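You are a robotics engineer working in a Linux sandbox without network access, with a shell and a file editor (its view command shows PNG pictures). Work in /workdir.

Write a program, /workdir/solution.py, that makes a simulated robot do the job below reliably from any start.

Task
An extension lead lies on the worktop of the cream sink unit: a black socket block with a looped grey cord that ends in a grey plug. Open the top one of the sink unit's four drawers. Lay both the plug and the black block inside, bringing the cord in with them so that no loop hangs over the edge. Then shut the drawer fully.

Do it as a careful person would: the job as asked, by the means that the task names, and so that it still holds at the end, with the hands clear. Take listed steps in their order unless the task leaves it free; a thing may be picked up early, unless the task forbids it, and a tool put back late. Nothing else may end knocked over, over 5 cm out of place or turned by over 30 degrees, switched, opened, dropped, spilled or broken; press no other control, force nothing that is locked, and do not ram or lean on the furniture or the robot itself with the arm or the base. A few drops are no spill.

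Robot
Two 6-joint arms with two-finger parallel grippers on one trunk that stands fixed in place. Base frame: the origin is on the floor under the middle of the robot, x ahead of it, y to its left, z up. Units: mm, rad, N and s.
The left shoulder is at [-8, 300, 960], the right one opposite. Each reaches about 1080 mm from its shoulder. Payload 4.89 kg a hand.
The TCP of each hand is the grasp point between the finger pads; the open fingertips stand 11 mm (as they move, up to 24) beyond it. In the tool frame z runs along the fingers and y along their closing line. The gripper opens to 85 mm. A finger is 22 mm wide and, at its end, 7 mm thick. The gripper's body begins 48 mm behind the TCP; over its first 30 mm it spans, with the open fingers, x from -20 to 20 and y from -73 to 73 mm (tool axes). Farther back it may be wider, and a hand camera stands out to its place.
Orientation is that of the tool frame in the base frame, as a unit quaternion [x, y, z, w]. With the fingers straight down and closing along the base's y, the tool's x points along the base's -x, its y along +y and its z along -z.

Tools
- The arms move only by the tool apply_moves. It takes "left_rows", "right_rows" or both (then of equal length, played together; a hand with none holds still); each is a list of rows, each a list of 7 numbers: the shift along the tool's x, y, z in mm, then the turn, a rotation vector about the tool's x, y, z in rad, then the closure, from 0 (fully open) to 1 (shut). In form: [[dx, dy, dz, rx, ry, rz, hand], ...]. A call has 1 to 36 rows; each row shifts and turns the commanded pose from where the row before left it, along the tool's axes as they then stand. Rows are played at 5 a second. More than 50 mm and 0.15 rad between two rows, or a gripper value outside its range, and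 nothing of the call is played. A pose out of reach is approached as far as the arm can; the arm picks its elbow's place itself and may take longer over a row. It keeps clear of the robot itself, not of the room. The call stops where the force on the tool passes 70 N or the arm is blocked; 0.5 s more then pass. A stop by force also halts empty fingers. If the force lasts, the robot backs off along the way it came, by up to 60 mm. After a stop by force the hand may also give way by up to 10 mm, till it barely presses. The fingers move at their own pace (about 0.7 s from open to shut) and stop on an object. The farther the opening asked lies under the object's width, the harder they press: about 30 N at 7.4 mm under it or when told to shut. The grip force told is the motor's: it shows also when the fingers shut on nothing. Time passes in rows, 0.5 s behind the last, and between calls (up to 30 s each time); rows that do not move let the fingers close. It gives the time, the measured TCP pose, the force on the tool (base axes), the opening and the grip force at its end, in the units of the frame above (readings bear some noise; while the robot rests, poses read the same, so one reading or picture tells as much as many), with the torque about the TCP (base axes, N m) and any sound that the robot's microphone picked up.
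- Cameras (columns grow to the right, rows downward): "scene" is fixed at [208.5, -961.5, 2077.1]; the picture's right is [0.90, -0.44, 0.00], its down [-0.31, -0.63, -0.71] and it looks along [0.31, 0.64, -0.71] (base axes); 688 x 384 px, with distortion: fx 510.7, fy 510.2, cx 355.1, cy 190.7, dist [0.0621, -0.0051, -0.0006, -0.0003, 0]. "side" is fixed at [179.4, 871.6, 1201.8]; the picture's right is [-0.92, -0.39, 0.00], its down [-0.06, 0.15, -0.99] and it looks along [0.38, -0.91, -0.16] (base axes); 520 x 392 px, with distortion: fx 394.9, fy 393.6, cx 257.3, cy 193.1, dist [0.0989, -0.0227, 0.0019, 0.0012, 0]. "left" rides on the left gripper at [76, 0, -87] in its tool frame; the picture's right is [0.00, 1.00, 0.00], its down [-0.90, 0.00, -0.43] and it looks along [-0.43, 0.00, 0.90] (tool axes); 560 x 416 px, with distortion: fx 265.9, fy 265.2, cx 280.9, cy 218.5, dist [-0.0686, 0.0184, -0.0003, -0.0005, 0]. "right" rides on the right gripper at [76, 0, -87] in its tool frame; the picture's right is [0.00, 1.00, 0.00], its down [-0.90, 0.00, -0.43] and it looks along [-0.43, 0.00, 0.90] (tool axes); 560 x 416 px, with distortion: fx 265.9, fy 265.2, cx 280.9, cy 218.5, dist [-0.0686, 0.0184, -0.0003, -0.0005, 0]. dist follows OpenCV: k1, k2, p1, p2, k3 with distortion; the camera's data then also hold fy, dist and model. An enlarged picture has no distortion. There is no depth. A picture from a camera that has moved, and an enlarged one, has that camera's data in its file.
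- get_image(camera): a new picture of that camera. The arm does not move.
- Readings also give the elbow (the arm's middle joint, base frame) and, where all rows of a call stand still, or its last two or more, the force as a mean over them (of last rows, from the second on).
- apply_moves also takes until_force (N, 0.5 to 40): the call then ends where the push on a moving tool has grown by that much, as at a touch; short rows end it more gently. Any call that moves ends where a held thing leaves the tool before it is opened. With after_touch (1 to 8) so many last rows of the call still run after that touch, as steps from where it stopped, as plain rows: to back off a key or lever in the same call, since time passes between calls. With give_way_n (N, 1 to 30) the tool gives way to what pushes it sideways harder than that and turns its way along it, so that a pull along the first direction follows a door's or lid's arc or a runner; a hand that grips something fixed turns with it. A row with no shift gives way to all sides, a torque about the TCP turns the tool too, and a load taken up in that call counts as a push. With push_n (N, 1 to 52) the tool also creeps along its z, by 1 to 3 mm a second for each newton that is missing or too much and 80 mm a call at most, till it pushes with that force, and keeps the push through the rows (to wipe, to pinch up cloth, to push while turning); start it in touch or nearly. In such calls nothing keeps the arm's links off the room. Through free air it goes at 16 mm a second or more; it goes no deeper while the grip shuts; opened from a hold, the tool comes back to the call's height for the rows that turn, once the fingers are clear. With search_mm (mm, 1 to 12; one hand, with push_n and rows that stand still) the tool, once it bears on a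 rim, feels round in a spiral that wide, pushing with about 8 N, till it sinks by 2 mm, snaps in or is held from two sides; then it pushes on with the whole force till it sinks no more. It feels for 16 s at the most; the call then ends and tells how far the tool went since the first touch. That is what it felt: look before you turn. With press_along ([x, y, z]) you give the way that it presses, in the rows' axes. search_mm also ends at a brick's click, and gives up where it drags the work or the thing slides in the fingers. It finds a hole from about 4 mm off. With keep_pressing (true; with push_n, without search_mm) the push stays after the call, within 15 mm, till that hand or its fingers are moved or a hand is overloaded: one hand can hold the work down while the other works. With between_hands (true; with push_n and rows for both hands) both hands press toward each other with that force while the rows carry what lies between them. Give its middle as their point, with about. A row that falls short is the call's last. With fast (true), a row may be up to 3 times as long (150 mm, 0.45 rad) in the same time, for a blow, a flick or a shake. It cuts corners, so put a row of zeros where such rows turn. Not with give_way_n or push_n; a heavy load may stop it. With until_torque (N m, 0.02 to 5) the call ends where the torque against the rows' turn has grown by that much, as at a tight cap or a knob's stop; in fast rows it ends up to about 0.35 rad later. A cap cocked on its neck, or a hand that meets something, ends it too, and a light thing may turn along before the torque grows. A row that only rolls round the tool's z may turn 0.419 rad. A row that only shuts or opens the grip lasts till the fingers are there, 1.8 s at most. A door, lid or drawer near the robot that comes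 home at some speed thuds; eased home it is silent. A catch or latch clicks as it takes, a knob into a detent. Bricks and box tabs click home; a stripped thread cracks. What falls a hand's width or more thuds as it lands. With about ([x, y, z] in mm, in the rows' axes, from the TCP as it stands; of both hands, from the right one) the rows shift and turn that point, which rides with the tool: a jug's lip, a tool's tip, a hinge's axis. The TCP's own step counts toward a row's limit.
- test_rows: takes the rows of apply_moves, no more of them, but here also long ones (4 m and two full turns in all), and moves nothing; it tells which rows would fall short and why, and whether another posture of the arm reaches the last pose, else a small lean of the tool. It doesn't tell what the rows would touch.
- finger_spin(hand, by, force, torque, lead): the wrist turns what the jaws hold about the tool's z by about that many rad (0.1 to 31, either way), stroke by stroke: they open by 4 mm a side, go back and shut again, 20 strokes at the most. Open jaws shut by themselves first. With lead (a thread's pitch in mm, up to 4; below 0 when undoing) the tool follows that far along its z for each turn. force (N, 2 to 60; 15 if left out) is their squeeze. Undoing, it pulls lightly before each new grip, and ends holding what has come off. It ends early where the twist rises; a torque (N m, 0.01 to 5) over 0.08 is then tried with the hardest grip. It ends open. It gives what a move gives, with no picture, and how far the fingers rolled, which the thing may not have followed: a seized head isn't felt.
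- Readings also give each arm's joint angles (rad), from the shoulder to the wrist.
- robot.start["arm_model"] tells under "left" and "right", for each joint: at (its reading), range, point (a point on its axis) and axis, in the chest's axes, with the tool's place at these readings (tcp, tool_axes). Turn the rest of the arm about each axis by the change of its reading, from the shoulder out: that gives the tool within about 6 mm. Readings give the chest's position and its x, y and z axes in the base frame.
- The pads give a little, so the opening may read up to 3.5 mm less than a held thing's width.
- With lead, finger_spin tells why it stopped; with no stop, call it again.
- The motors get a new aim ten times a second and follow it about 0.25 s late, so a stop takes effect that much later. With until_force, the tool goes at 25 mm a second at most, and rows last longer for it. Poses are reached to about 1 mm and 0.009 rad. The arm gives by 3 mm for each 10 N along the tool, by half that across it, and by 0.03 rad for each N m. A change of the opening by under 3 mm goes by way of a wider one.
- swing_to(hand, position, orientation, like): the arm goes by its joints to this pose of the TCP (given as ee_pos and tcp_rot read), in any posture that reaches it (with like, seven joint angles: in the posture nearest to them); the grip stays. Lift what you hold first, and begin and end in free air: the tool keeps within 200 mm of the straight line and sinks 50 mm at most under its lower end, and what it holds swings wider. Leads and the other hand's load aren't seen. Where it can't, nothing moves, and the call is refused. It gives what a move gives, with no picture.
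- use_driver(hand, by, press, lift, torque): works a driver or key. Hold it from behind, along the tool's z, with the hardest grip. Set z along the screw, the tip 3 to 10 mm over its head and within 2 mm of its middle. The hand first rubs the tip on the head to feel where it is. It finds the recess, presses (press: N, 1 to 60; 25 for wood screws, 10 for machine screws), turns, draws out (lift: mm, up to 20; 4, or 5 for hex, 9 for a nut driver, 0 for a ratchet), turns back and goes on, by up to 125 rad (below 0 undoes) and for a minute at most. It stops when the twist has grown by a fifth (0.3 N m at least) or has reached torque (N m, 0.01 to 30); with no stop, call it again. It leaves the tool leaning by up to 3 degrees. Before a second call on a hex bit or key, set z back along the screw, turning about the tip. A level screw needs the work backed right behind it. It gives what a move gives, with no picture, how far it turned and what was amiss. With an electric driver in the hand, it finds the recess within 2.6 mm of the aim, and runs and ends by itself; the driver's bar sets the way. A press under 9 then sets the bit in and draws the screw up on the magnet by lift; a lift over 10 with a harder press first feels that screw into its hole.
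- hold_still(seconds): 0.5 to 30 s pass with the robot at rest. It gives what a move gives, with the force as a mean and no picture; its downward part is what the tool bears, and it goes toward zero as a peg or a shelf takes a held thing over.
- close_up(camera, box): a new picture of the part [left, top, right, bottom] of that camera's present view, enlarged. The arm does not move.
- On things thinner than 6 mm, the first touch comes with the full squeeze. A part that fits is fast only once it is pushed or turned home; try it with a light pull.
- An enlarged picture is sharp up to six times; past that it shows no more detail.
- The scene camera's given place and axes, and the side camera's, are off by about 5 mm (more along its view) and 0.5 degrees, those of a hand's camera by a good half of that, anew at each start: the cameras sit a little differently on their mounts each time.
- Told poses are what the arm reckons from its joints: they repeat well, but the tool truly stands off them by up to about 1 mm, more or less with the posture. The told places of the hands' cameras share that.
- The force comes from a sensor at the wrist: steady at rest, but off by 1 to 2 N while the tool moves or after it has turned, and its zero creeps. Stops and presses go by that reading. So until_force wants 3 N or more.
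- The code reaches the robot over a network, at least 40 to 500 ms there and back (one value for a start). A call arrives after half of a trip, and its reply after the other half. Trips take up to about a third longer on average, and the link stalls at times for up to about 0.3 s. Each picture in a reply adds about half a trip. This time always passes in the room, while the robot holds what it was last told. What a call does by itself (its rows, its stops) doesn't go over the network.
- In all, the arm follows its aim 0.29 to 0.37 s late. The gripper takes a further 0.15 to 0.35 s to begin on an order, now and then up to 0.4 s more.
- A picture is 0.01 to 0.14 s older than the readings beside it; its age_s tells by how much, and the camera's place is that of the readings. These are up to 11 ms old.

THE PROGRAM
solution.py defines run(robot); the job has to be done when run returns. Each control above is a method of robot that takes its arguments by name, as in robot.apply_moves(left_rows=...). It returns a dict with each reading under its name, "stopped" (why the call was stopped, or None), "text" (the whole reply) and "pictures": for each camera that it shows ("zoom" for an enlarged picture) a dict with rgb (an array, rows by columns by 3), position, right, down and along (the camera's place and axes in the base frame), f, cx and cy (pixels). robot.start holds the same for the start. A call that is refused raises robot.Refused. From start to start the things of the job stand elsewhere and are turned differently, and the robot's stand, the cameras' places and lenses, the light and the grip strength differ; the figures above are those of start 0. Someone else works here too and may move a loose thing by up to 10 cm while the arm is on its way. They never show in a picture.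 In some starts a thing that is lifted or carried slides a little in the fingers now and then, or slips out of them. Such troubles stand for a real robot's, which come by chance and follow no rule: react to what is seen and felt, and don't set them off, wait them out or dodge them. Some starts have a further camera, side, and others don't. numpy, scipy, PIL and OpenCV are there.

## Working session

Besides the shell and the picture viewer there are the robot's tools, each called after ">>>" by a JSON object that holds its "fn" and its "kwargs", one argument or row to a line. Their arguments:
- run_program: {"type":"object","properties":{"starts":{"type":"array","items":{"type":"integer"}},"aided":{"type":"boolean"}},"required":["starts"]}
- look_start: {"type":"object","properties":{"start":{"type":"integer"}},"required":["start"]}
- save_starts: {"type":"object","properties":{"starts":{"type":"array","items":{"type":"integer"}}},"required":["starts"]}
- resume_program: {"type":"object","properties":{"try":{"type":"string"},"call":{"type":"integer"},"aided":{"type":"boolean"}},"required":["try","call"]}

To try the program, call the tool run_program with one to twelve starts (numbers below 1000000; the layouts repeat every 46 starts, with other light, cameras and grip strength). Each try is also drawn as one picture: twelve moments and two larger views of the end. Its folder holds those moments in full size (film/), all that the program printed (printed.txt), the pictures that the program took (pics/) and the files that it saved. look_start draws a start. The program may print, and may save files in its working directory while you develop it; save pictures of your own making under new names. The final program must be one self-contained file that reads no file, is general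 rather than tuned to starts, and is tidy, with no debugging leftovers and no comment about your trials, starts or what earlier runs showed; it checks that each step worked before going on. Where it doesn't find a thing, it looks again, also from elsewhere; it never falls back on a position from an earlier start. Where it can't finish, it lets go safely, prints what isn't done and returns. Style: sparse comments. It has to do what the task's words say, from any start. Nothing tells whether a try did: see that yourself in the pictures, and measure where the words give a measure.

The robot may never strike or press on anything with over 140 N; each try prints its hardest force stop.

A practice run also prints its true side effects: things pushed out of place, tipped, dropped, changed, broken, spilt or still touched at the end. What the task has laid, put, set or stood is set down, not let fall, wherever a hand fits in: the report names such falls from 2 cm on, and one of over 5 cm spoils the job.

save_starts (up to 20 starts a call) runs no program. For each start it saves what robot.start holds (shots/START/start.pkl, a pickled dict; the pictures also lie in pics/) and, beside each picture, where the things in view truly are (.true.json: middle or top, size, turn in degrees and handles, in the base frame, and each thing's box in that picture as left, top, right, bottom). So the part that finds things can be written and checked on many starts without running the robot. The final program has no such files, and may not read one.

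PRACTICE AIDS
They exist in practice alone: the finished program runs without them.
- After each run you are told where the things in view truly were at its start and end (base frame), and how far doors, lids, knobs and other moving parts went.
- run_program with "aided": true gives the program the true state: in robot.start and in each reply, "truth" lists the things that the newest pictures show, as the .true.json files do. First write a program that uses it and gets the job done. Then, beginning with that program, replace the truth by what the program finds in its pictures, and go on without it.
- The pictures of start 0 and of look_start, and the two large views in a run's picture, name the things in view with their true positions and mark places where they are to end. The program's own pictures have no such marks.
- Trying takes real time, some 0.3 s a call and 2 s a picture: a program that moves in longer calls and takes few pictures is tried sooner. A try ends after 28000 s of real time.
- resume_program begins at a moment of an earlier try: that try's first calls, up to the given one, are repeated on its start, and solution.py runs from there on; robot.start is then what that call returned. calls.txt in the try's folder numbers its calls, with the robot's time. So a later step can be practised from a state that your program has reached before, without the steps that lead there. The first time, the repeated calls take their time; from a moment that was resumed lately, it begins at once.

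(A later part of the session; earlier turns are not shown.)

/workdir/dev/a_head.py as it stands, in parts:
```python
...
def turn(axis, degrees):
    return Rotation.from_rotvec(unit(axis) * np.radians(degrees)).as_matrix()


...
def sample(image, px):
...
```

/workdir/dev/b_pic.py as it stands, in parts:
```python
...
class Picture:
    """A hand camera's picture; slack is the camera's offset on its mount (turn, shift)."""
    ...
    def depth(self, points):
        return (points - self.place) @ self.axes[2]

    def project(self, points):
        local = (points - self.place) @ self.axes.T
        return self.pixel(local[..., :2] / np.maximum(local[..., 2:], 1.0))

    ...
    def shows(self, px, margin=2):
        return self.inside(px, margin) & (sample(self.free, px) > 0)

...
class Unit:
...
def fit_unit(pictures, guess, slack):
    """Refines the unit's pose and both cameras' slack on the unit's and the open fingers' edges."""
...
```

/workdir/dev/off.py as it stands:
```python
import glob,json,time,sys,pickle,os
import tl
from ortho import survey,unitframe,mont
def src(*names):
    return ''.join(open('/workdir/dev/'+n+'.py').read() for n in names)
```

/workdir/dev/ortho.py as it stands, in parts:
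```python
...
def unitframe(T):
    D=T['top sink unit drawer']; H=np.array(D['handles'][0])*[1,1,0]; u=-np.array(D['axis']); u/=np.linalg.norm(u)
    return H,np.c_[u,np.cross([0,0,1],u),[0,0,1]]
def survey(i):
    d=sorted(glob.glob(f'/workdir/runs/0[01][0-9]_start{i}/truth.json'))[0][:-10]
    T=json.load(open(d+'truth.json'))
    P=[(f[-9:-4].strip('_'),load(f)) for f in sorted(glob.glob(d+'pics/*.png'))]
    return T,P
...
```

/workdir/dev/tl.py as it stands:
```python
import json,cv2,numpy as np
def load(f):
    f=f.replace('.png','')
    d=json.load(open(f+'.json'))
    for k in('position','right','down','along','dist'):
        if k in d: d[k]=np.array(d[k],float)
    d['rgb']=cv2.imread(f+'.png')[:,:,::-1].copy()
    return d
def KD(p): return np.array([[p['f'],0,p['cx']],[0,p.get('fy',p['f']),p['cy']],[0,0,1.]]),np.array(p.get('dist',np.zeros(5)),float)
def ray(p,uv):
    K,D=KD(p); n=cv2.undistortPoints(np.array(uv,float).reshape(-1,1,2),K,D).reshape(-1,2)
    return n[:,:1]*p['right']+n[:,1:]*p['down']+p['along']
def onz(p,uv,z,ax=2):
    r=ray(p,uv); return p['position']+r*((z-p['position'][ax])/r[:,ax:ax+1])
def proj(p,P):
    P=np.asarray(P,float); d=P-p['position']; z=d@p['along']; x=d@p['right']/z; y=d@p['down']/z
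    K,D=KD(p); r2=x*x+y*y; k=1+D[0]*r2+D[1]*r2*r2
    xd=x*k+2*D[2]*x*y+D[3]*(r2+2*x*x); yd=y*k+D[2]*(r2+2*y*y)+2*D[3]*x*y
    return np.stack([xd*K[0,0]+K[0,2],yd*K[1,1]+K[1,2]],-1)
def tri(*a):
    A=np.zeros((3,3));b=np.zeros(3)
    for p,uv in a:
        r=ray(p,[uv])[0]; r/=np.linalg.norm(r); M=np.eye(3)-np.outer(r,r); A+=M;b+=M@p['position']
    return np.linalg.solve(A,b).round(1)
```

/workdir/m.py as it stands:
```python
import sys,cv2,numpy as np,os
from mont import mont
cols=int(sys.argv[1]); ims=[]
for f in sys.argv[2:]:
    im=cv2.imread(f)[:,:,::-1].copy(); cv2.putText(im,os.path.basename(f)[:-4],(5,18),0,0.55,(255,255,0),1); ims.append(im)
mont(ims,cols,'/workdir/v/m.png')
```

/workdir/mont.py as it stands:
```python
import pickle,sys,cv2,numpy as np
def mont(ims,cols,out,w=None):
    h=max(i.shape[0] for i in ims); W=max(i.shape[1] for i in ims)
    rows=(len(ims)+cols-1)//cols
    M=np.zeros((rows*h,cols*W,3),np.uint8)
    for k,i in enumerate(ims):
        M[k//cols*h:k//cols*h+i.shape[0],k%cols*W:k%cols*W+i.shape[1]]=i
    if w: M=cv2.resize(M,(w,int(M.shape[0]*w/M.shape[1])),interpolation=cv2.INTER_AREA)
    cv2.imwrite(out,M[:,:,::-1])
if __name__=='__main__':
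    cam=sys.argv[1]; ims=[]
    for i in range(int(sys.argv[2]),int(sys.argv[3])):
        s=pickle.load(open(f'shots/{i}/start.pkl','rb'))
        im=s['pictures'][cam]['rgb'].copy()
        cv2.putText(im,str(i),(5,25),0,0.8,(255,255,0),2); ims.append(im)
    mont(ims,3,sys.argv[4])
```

View /workdir/v/o1.png

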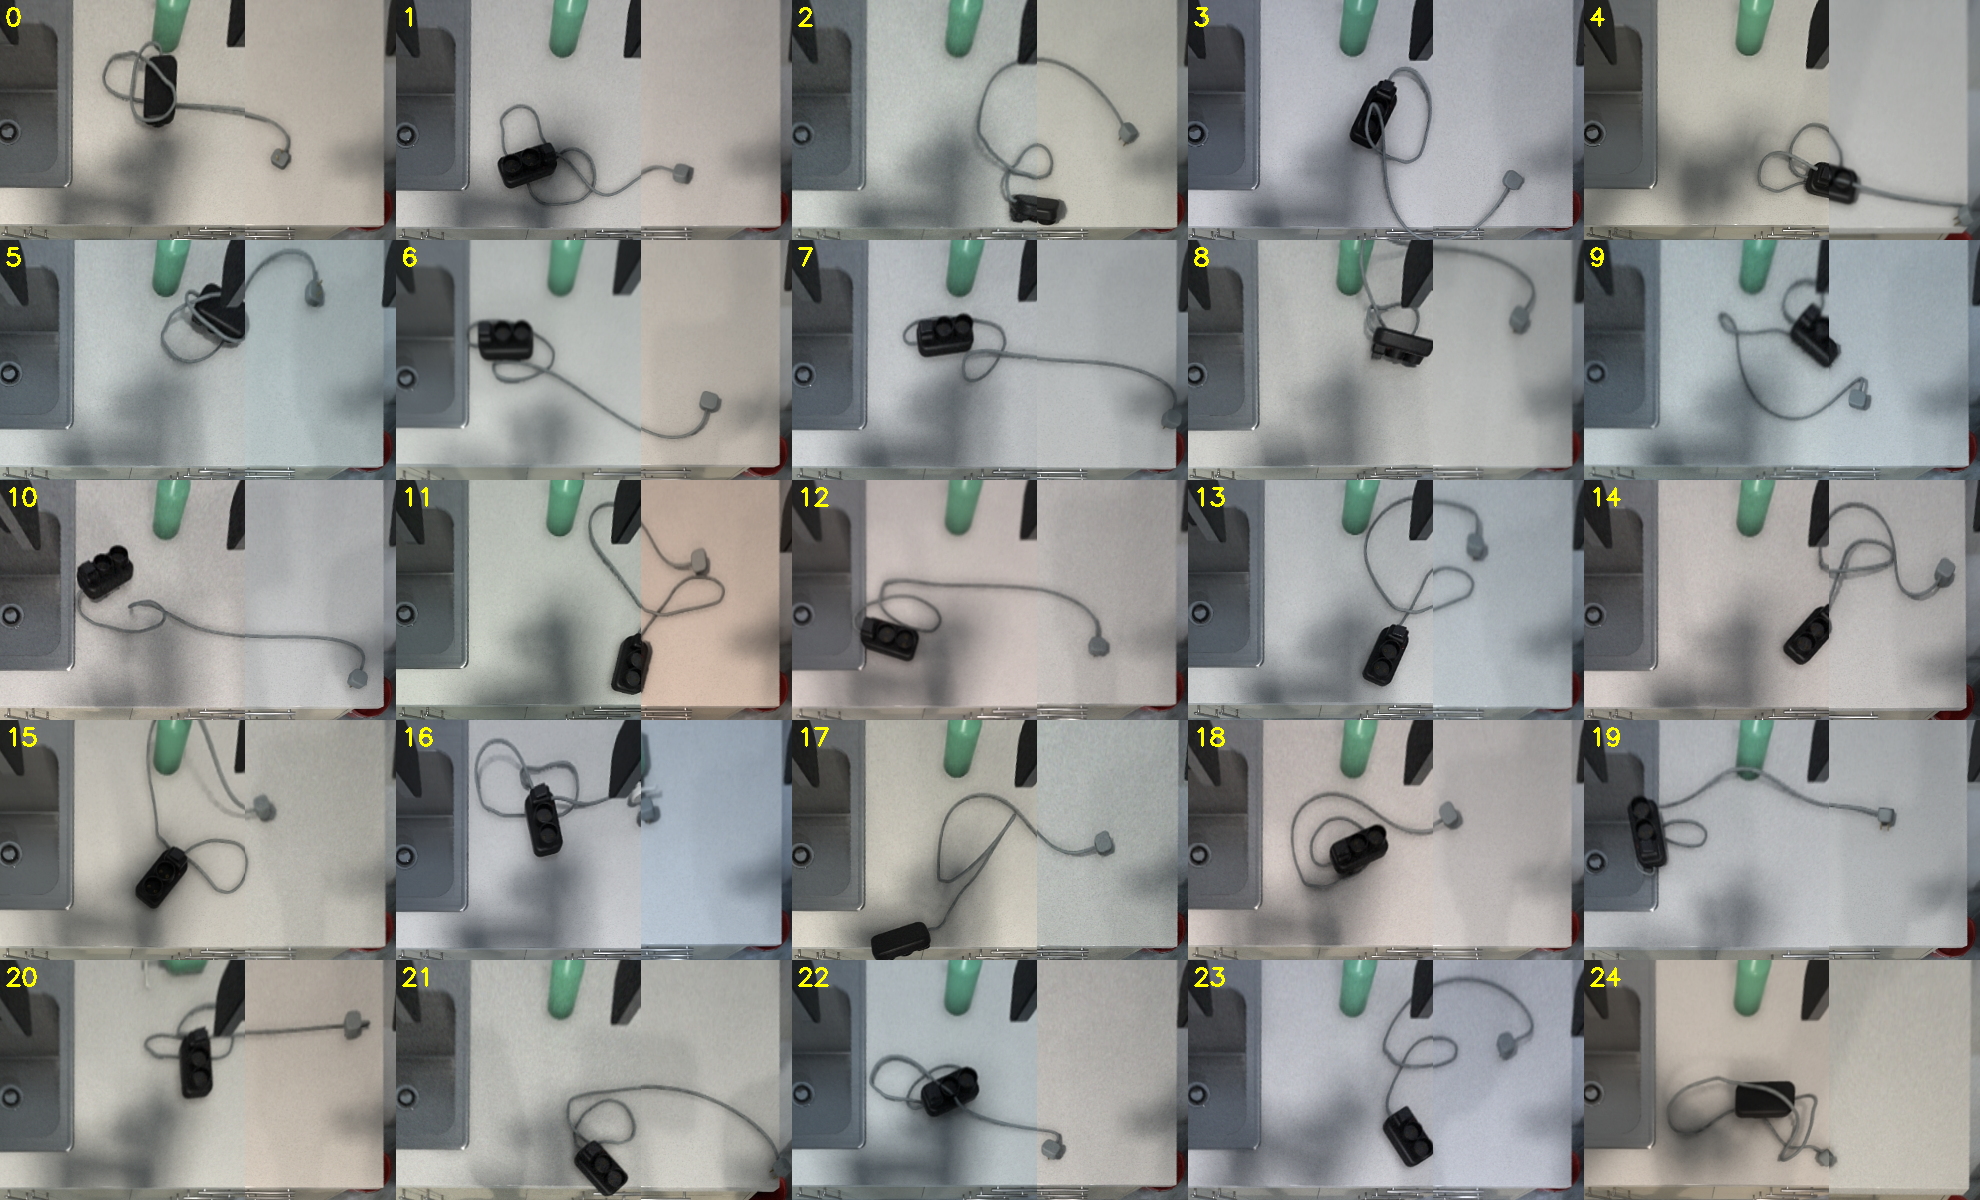

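View /workdir/v/o2.png

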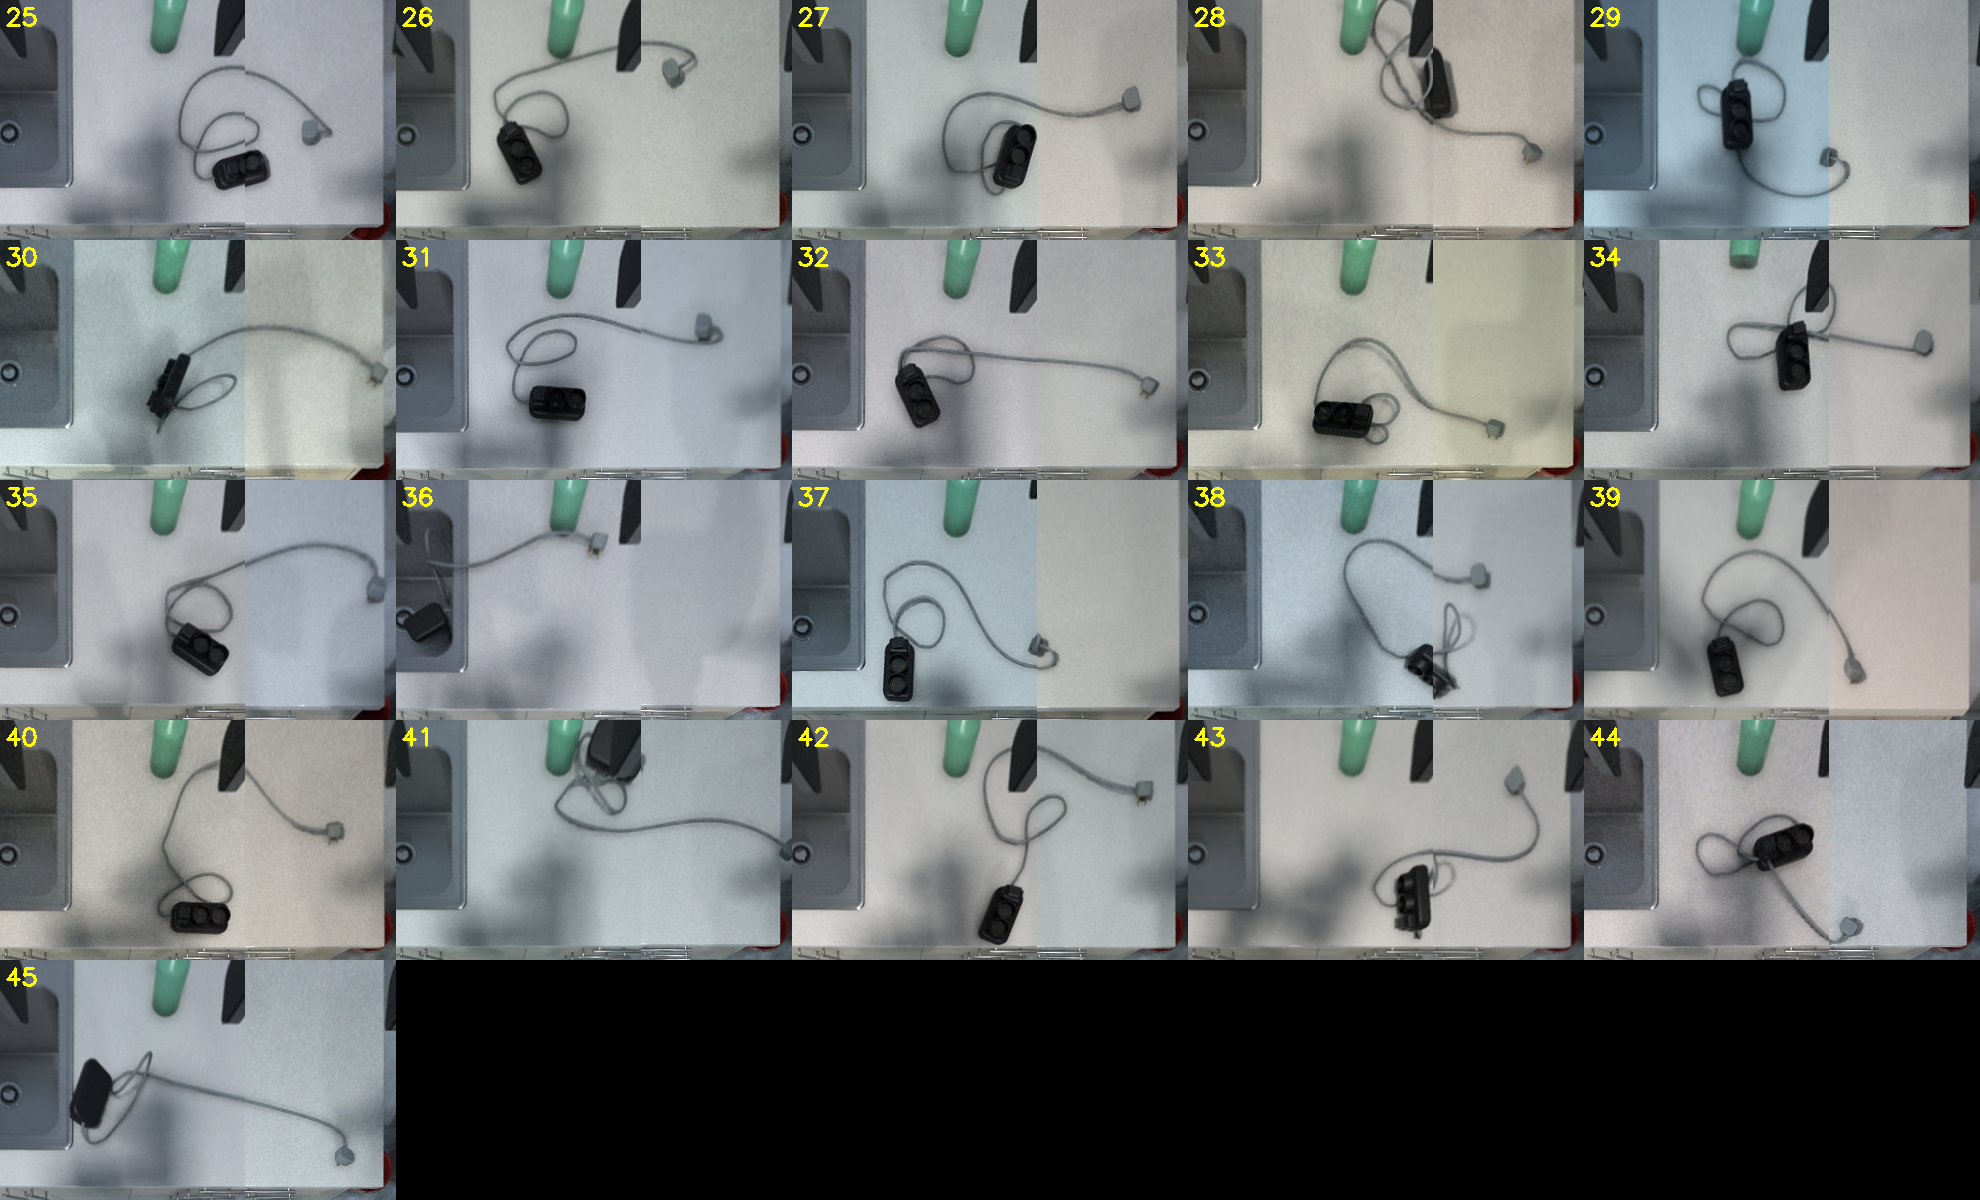

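```bash
cd /workdir/dev; sed -i 's/^TOP_Z, TOP_FRONT, TOP_BACK, TOP_END = .*/TOP_Z, TOP_FRONT, TOP_BACK, TOP_END = 910.0, -3.0, 617.0, -321.0/; s/^SINK_U, SINK_V = .*/SINK_U, SINK_V = (89.0, 599.0), (457.5, 999.0)/' a_head.py; python3 -c "
from off import *
T,P=survey(2)
for k,v in T.items(): print(json.dumps(v))
print([n for n,p in P])
ims=[]
for i in (1,2,8,30,43,0,45,38):
    T,P=survey(i); z=[p for n,p in P if n=='zoom']; im=z[2]['rgb']; im=(255*(im/255.)**0.5).astype('uint8'); ims.append(im)
mont(ims,4,'/workdir/v/m.png')
"; ls ../runs/006_start25/pics ../runs/005_start0/pics | grep png
```

```text
{"name": "top sink unit drawer", "centre": [875.0, -39.0, 787.0], "handles": [[630.0, -39.0, 805.0]], "moves": "slides", "axis": [-1.0, 0.0, 0.0], "now": 0.0, "shut_open": [0.0, 475.0]}
{"name": "extension plug", "centre": [846.0, -227.0, 928.0], "size": [36.0, 40.0, 41.0], "yaw": 35.0, "tilt": 31, "foot_top_z": [900.0, 957.0]}
{"name": "extension block", "centre": [662.0, 1.0, 942.0], "size": [135.0, 72.0, 46.0], "yaw": 83.0, "tilt": 129, "foot_top_z": [900.0, 985.0]}
{"name": "extension block switch", "centre": [648.0, 49.0, 926.0], "handles": [[645.0, 50.0, 922.0]], "moves": "turns", "axis": [0.13, 0.99, 0.0], "pivot": [650.0, 49.0, 928.0], "now": -10.0, "shut_open": [-10.0, 10.0]}
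{"name": "soap pump", "centre": [1088.0, 196.0, 1054.0], "handles": [[1088.0, 190.0, 1065.0]], "moves": "slides", "axis": [0.0, 0.0, -1.0], "now": -0.0, "shut_open": [0.0, 13.0]}
{"name": "extension lead", "centre": [874.0, 16.0, 932.0], "corners": [[864.0, -220.0, 935.0], [1046.0, -36.0, 913.0], [879.0, 149.0, 947.0], [682.0, 75.0, 952.0]], "top_z": 972.0}
{"name": "soap dispenser", "centre": [1088.0, 190.0, 966.0], "size": [72.0, 72.0, 112.0], "yaw": 180.0, "tilt": 0, "foot_top_z": [910.0, 1022.0]}
['left', 'right', 'scene', 'side', 'left', 'right', 'left', 'zoom', 'right', 'zoom', 'left', 'zoom', 'right', 'zoom']
000_left.png
000_right.png
000_scene.png
000_side.png
005_right.png
014_side.png
020_right.png
021_side.png
022_scene.png
023_left.png
025_right.png
027_right.png
000_left.png
000_right.png
000_scene.png
000_side.png
011_zoom.png
014_zoom.png
020_left.png
021_right.png
023_side.png
024_scene.png
026_side.png
027_scene.png
029_side.png
030_scene.png
032_side.png
033_scene.png
035_side.png
036_scene.png
042_side.png
043_scene.png
044_left.png
045_right.png
```

View /workdir/v/m.png

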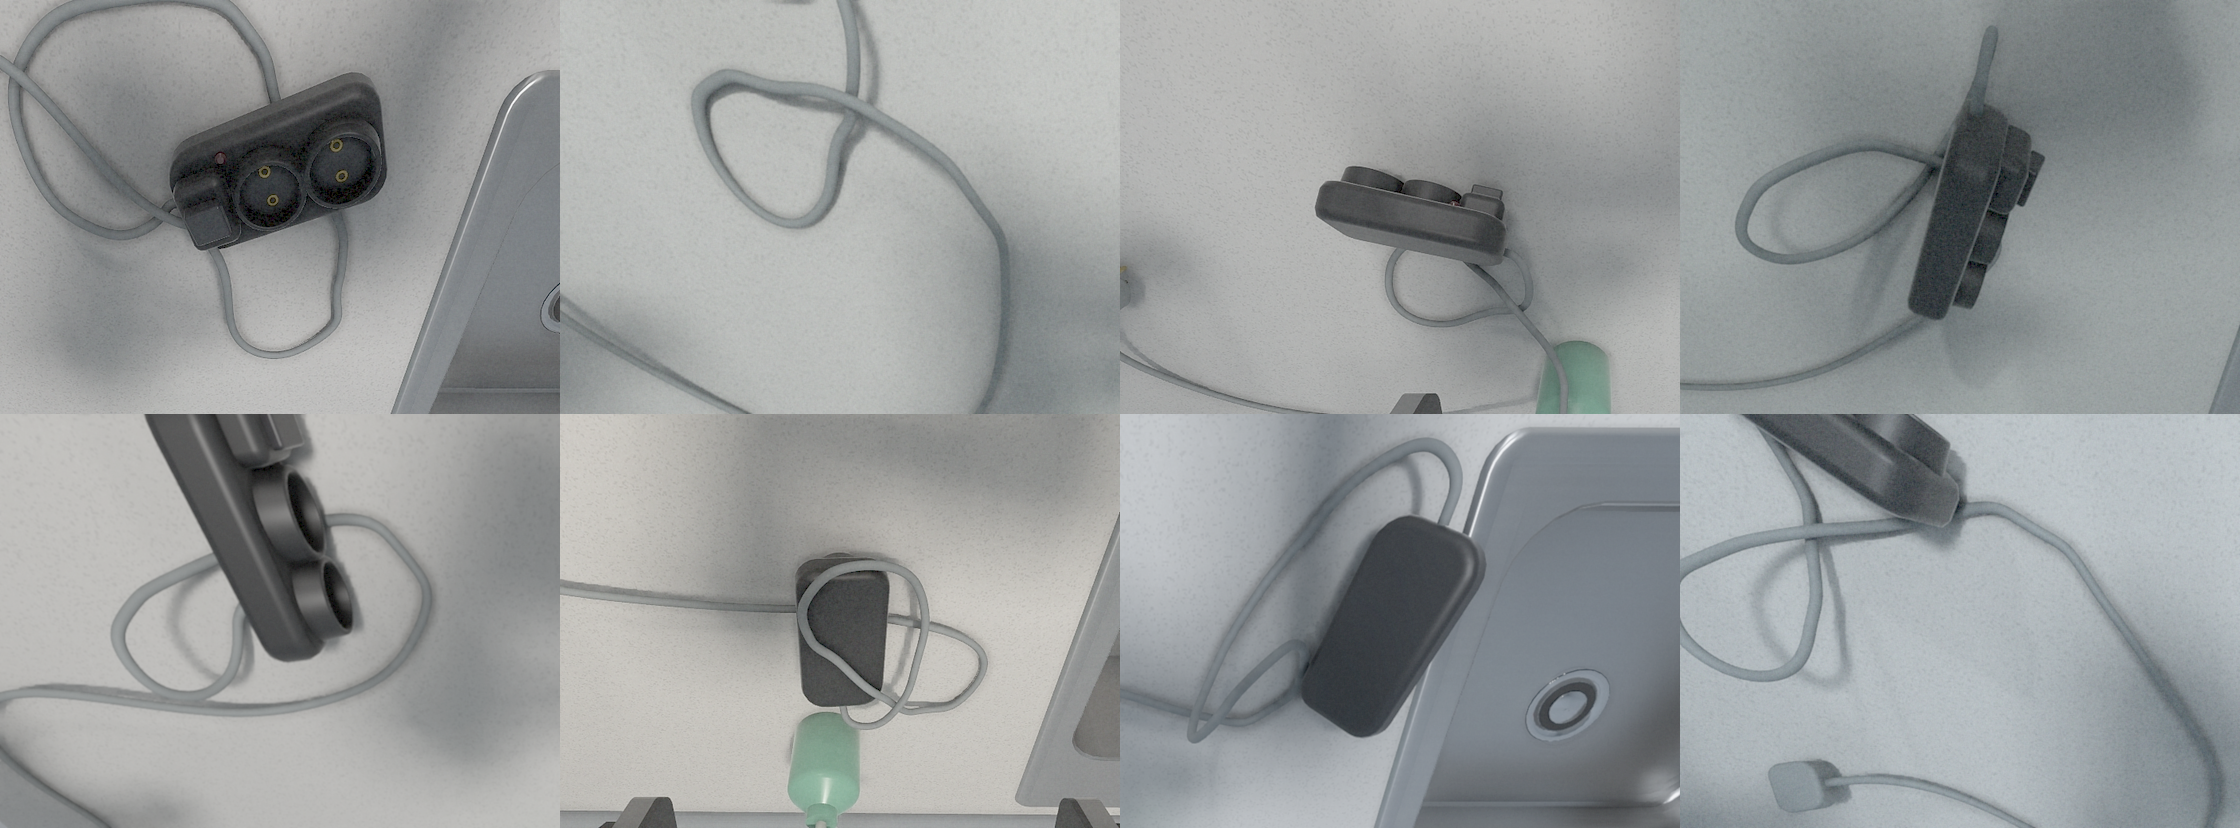

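```bash
cd /workdir/dev; cat > t3.py <<'E'
from off import *
exec(src('a_head','b_pic'))
np.set_printoptions(precision=1,suppress=True,linewidth=200)
cal={}
for i in range(46):
    T,P=survey(i); H,F=unitframe(T); yaw=np.degrees(np.arctan2(F[1,0],F[0,0]))
    pics=[Picture(p,n) for n,p in P[4:] if n in HANDS]
    U,s,sh=fit_unit(pics,Unit(H[0],H[1],yaw),{h:np.zeros(6) for h in HANDS})
    cal[i]=(U.pose,s)
    B=T['extension block']; S=T.get('extension block switch')
    if S:
        d=np.array(S['pivot'])-B['centre']; a=np.array(S['axis'])
        if B['tilt']<3: print(i,B['yaw'],B['tilt'],a,turn(UP,B['yaw']).T@d, turn(UP,B['yaw']).T@(np.array(S['handles'][0])-B['centre']),B['centre'][2],S['now'])
    else: print(i,'no switch')
pickle.dump(cal,open('cal.pkl','wb'))
E
python3 t3.py
```

```text
0 no switch
3 -26.0 0 [ 0.9 -0.4  0. ] [45.6 -0.  23. ] [45.6  2.2 31. ] 933.0 -10.0
5 no switch
6 92.0 0 [-0.  1.  0.] [46.   0.4 23. ] [46.1  1.4 31. ] 933.0 -10.0
7 98.0 0 [-0.1  1.   0. ] [45.4 -0.3 23. ] [45.7  1.7 31. ] 933.0 -10.0
11 -14.0 0 [ 1.  -0.2  0. ] [46.3  0.2 23. ] [46.1  1.2 31. ] 933.0 -10.0
12 73.0 1 [0.3 1.  0. ] [45.9  0.4 24. ] [45.6  1.4 31. ] 935.0 -10.0
13 -24.0 0 [ 0.9 -0.4  0. ] [46.1 -0.3 23. ] [46.6  1.  31. ] 933.0 -10.0
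14 -41.0 0 [ 0.8 -0.7  0. ] [46.  -1.1 23. ] [46.1  0.3 31. ] 933.0 -10.0
15 -38.0 0 [ 0.8 -0.6  0. ] [46.2 -0.7 23. ] [46.4  0.7 31. ] 933.0 -10.0
21 43.0 0 [0.7 0.7 0. ] [46.  -0.5 23. ] [46.   0.9 31. ] 933.0 -10.0
23 33.0 0 [0.8 0.5 0. ] [46.3 -0.3 23. ] [46.   1.1 31. ] 933.0 -10.0
25 106.0 0 [-0.3  1.   0. ] [45.9  0.4 23. ] [46.2  1.3 31. ] 933.0 -10.0
26 27.0 2 [0.9 0.5 0. ] [44.7 -0.3 25. ] [45.2  0.6 32. ] 935.0 -10.0
31 86.0 0 [0.1 1.  0. ] [46.2 -0.8 23. ] [46.   1.2 31. ] 933.0 -10.0
35 56.0 0 [0.6 0.8 0. ] [45.5  0.5 23. ] [45.8  1.9 31. ] 933.0 -10.0
36 no switch
37 -3.0 0 [ 1.  -0.1  0. ] [46.1 -0.6 23. ] [46.   1.4 31. ] 933.0 -10.0
39 58.0 0 [0.5 0.8 0. ] [45.8  0.3 23. ] [46.1  1.7 31. ] 933.0 -10.0
40 88.0 0 [0. 1. 0.] [46.   0.6 23. ] [47.   1.6 31. ] 933.0 -10.0
41 no switch
42 -22.0 0 [ 0.9 -0.4  0. ] [46.2  0.3 23. ] [45.9  1.3 31. ] 933.0 -10.0
```

```bash
cd /workdir/dev; cat >> off.py <<'E'
import numpy as np
def block_truth(T):
    B=T['extension block']; S=T.get('extension block switch'); c=np.array(B['centre'])
    if not S: return c,None
    x=np.array(S['axis']); x/=np.linalg.norm(x); d=np.array(S['pivot'])-c; z=d-x*(d@x); z/=np.linalg.norm(z)
    return c,np.c_[x,np.cross(z,x),z]
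E
cat > t4.py <<'E'
from off import *
exec(src('a_head','b_pic'))
cal=pickle.load(open('cal.pkl','rb'))
g=np.stack(np.meshgrid(np.arange(-80,80.1,1),np.arange(-45,45.1,1),np.arange(-35,45.1,1),indexing='ij'),-1).astype(np.float32)
out=np.zeros(g.shape[:3]);n=0
for i in range(46):
    T,P=survey(i); c,R=block_truth(T)
    if R is None: continue
    for nme,p in P[4:]:
        if nme not in HANDS: continue
        pic=Picture(p,nme,cal[i][1][nme])
        px=pic.project(c+g@R.T)
        if not pic.shows(px[::10,::10,::10]).all(): continue
        white=np.percentile(pic.grey[:250],75)
        out+=sample(pic.grey,px)>0.45*white; n+=1
print(n)
out/=n; np.save('hull.npy',out.astype(np.float32))
ims=[]
for ax in (2,1,0):
    m=out.min(ax); im=cv2.applyColorMap((np.clip(m*2,0,1)*255).astype(np.uint8),cv2.COLORMAP_JET)
    ims.append(cv2.resize(im.transpose(1,0,2)[::-1],None,fx=4,fy=4,interpolation=0))
mont(ims,3,'/workdir/v/m.png')
for z in range(-27,40,3):
    s=out[:,:,z+35]<0.12
    if s.any():
        a,b=np.nonzero(s); print(z,a.min()-80,a.max()-80,b.min()-45,b.max()-45)
E
python3 t4.py
```

```text
142
-27 -57 61 -31 26
-24 -60 63 -33 28
-21 -62 64 -35 30
-18 -65 65 -36 32
-15 -66 66 -36 34
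-12 -67 67 -37 35
-9 -67 68 -37 35
-6 -67 67 -36 35
-3 -67 67 -36 35
0 -66 67 -34 34
3 -66 66 -33 33
6 -65 65 -31 32
9 -64 64 -30 30
12 -63 63 -28 29
15 -62 62 -26 27
18 -61 61 -23 25
21 -60 60 -21 22
24 -58 59 -18 19
27 -55 57 -14 16
30 -53 54 -11 14
33 -48 51 -7 11
36 36 43 -1 5
```

View /workdir/v/m.png

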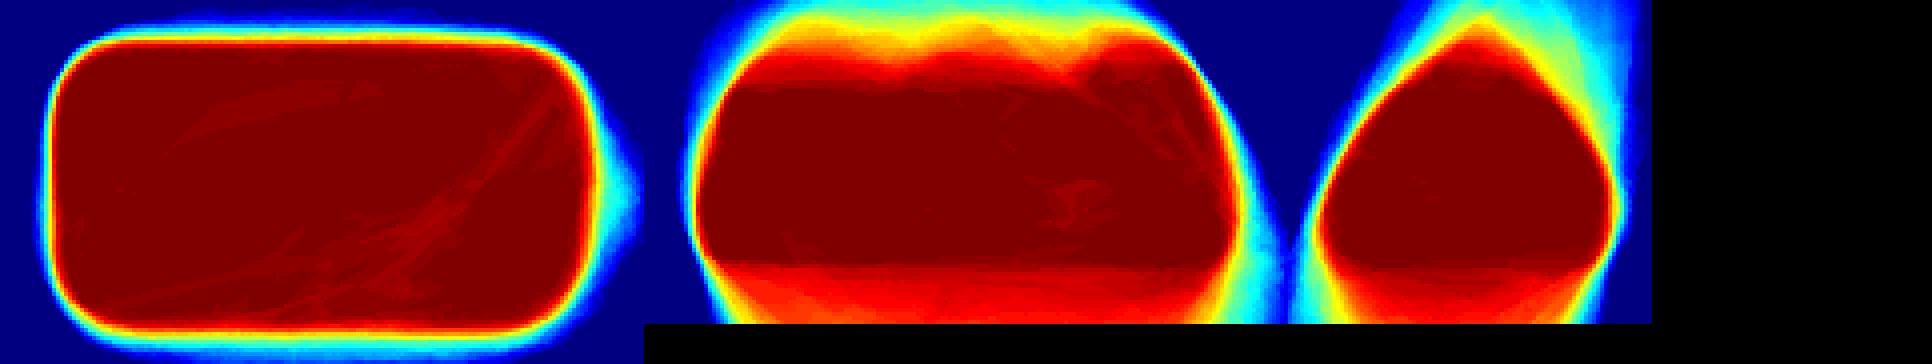

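```bash
cd /workdir/dev; cat > t5.py <<'E'
from off import *
exec(src('a_head','b_pic'))
np.set_printoptions(precision=2,suppress=True,linewidth=200)
cal=pickle.load(open('cal.pkl','rb'))
g=np.stack(np.meshgrid(np.arange(-55,55.1,3),np.arange(-28,28.1,3),[-10.],indexing='ij'),-1).reshape(-1,3)
A=[];ims=[];HX=[]
for i in range(46):
    T,P=survey(i); c,R=block_truth(T); pl=np.array(T['extension plug']['centre']); HX.append(int(cal[i][0][0]))
    for k,(nme,p) in enumerate(P[4:]):
        if nme not in HANDS: continue
        pic=Picture(p,nme,cal[i][1][nme]); white=np.percentile(pic.grey[pic.free>0],85)
        if R is not None:
            px=pic.project(c+g@R.T)
            if pic.shows(px).all(): A.append(np.r_[white,np.percentile(sample(pic.grey,px),[20,50,80,95])/white])
        if k==8:
            q=pic.project(pl); s=60*266/pic.depth(pl)
            M=np.array([[s/95,0,q[0]-s],[0,s/95,q[1]-s]]); im=cv2.warpAffine(p['rgb'],M,(190,190),flags=cv2.WARP_INVERSE_MAP|cv2.INTER_CUBIC)
            cv2.putText(im,'%d t%d'%(i,T['extension plug']['tilt']),(3,14),0,.5,(255,255,0),1); ims.append(im)
A=np.array(A); print(np.percentile(A,[0,5,50,95,100],axis=0)); print(sorted(HX))
mont(ims,10,'/workdir/v/m.png')
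E
python3 t5.py
```

```text
[[107.43   0.03   0.06   0.09   0.11]
 [117.09   0.05   0.08   0.11   0.15]
 [142.32   0.1    0.15   0.2    0.24]
 [177.06   0.2    0.23   0.31   0.45]
 [196.93   0.29   0.35   0.43   0.62]]
[576, 578, 579, 579, 579, 579, 579, 579, 580, 580, 580, 580, 581, 629, 629, 630, 630, 630, 678, 678, 679, 679, 679, 680, 680, 680, 680, 680, 680, 680, 680, 728, 728, 729, 729, 730, 731, 779, 779, 780, 780, 780, 791, 861, 879, 931]
```

View /workdir/v/m.png

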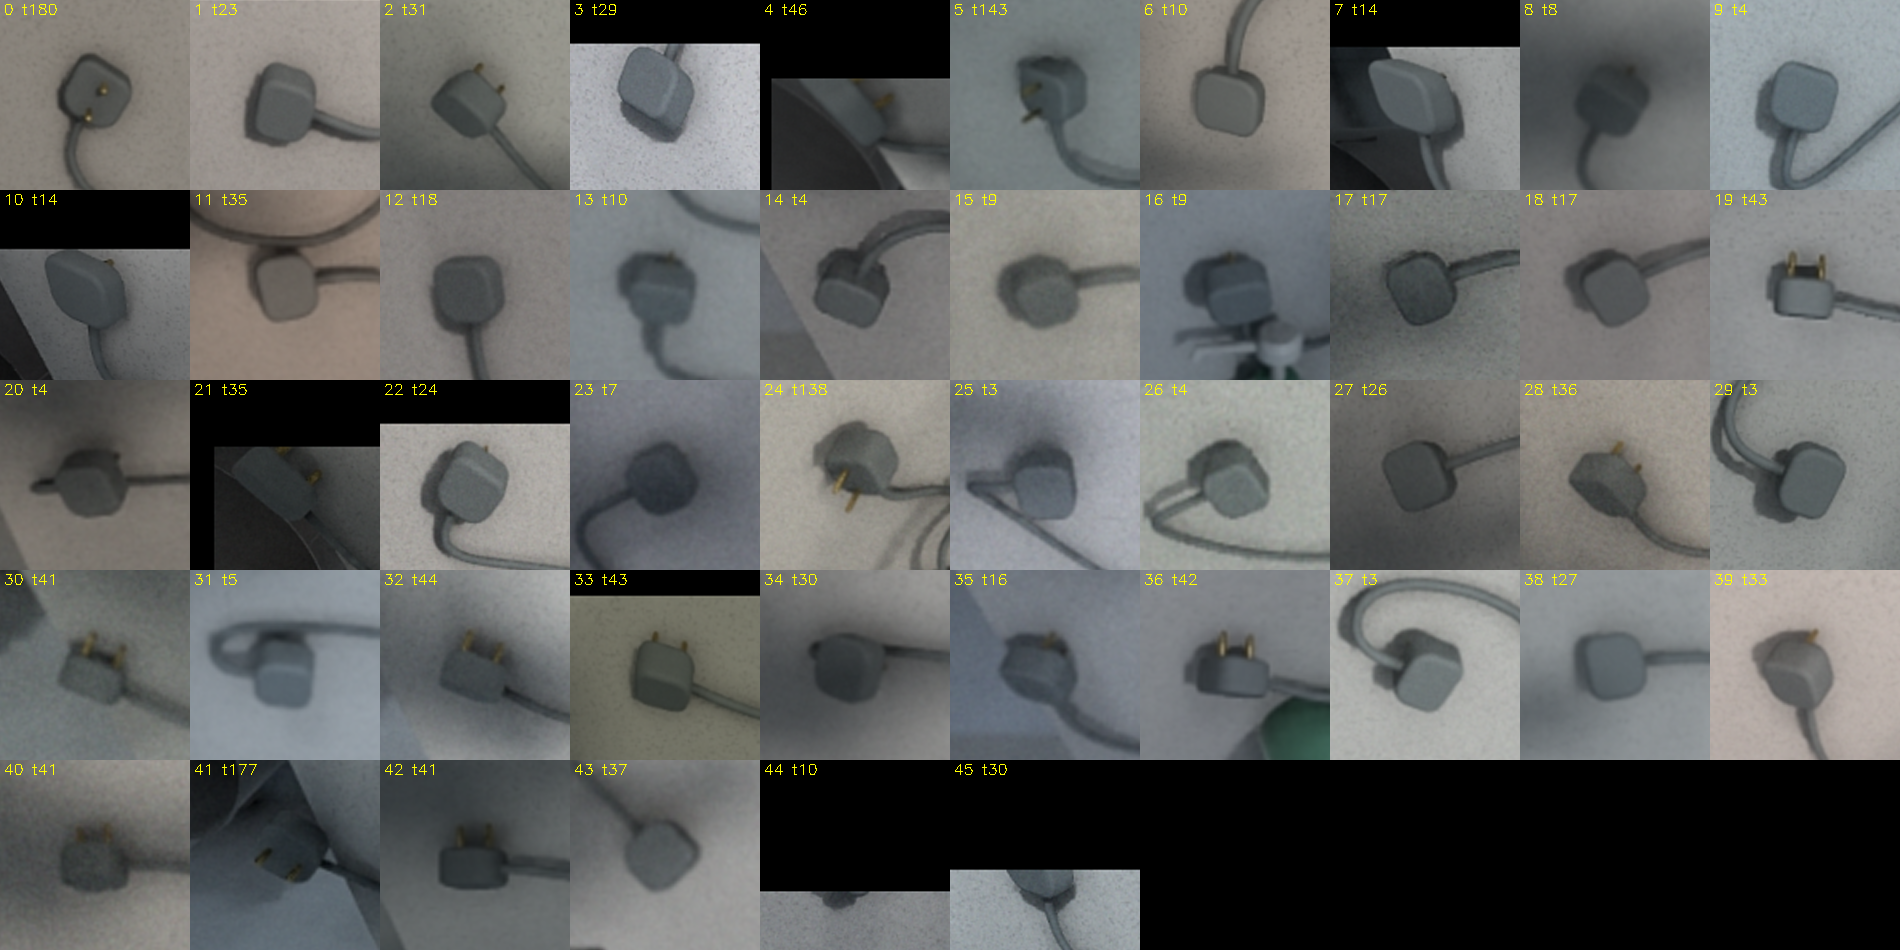

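```bash
cd /workdir; python3 m.py 3 runs/006_start25/pics/{024_scene,036_scene,043_scene,042_side,044_left,045_right}.png
```

```text
(no output)
```

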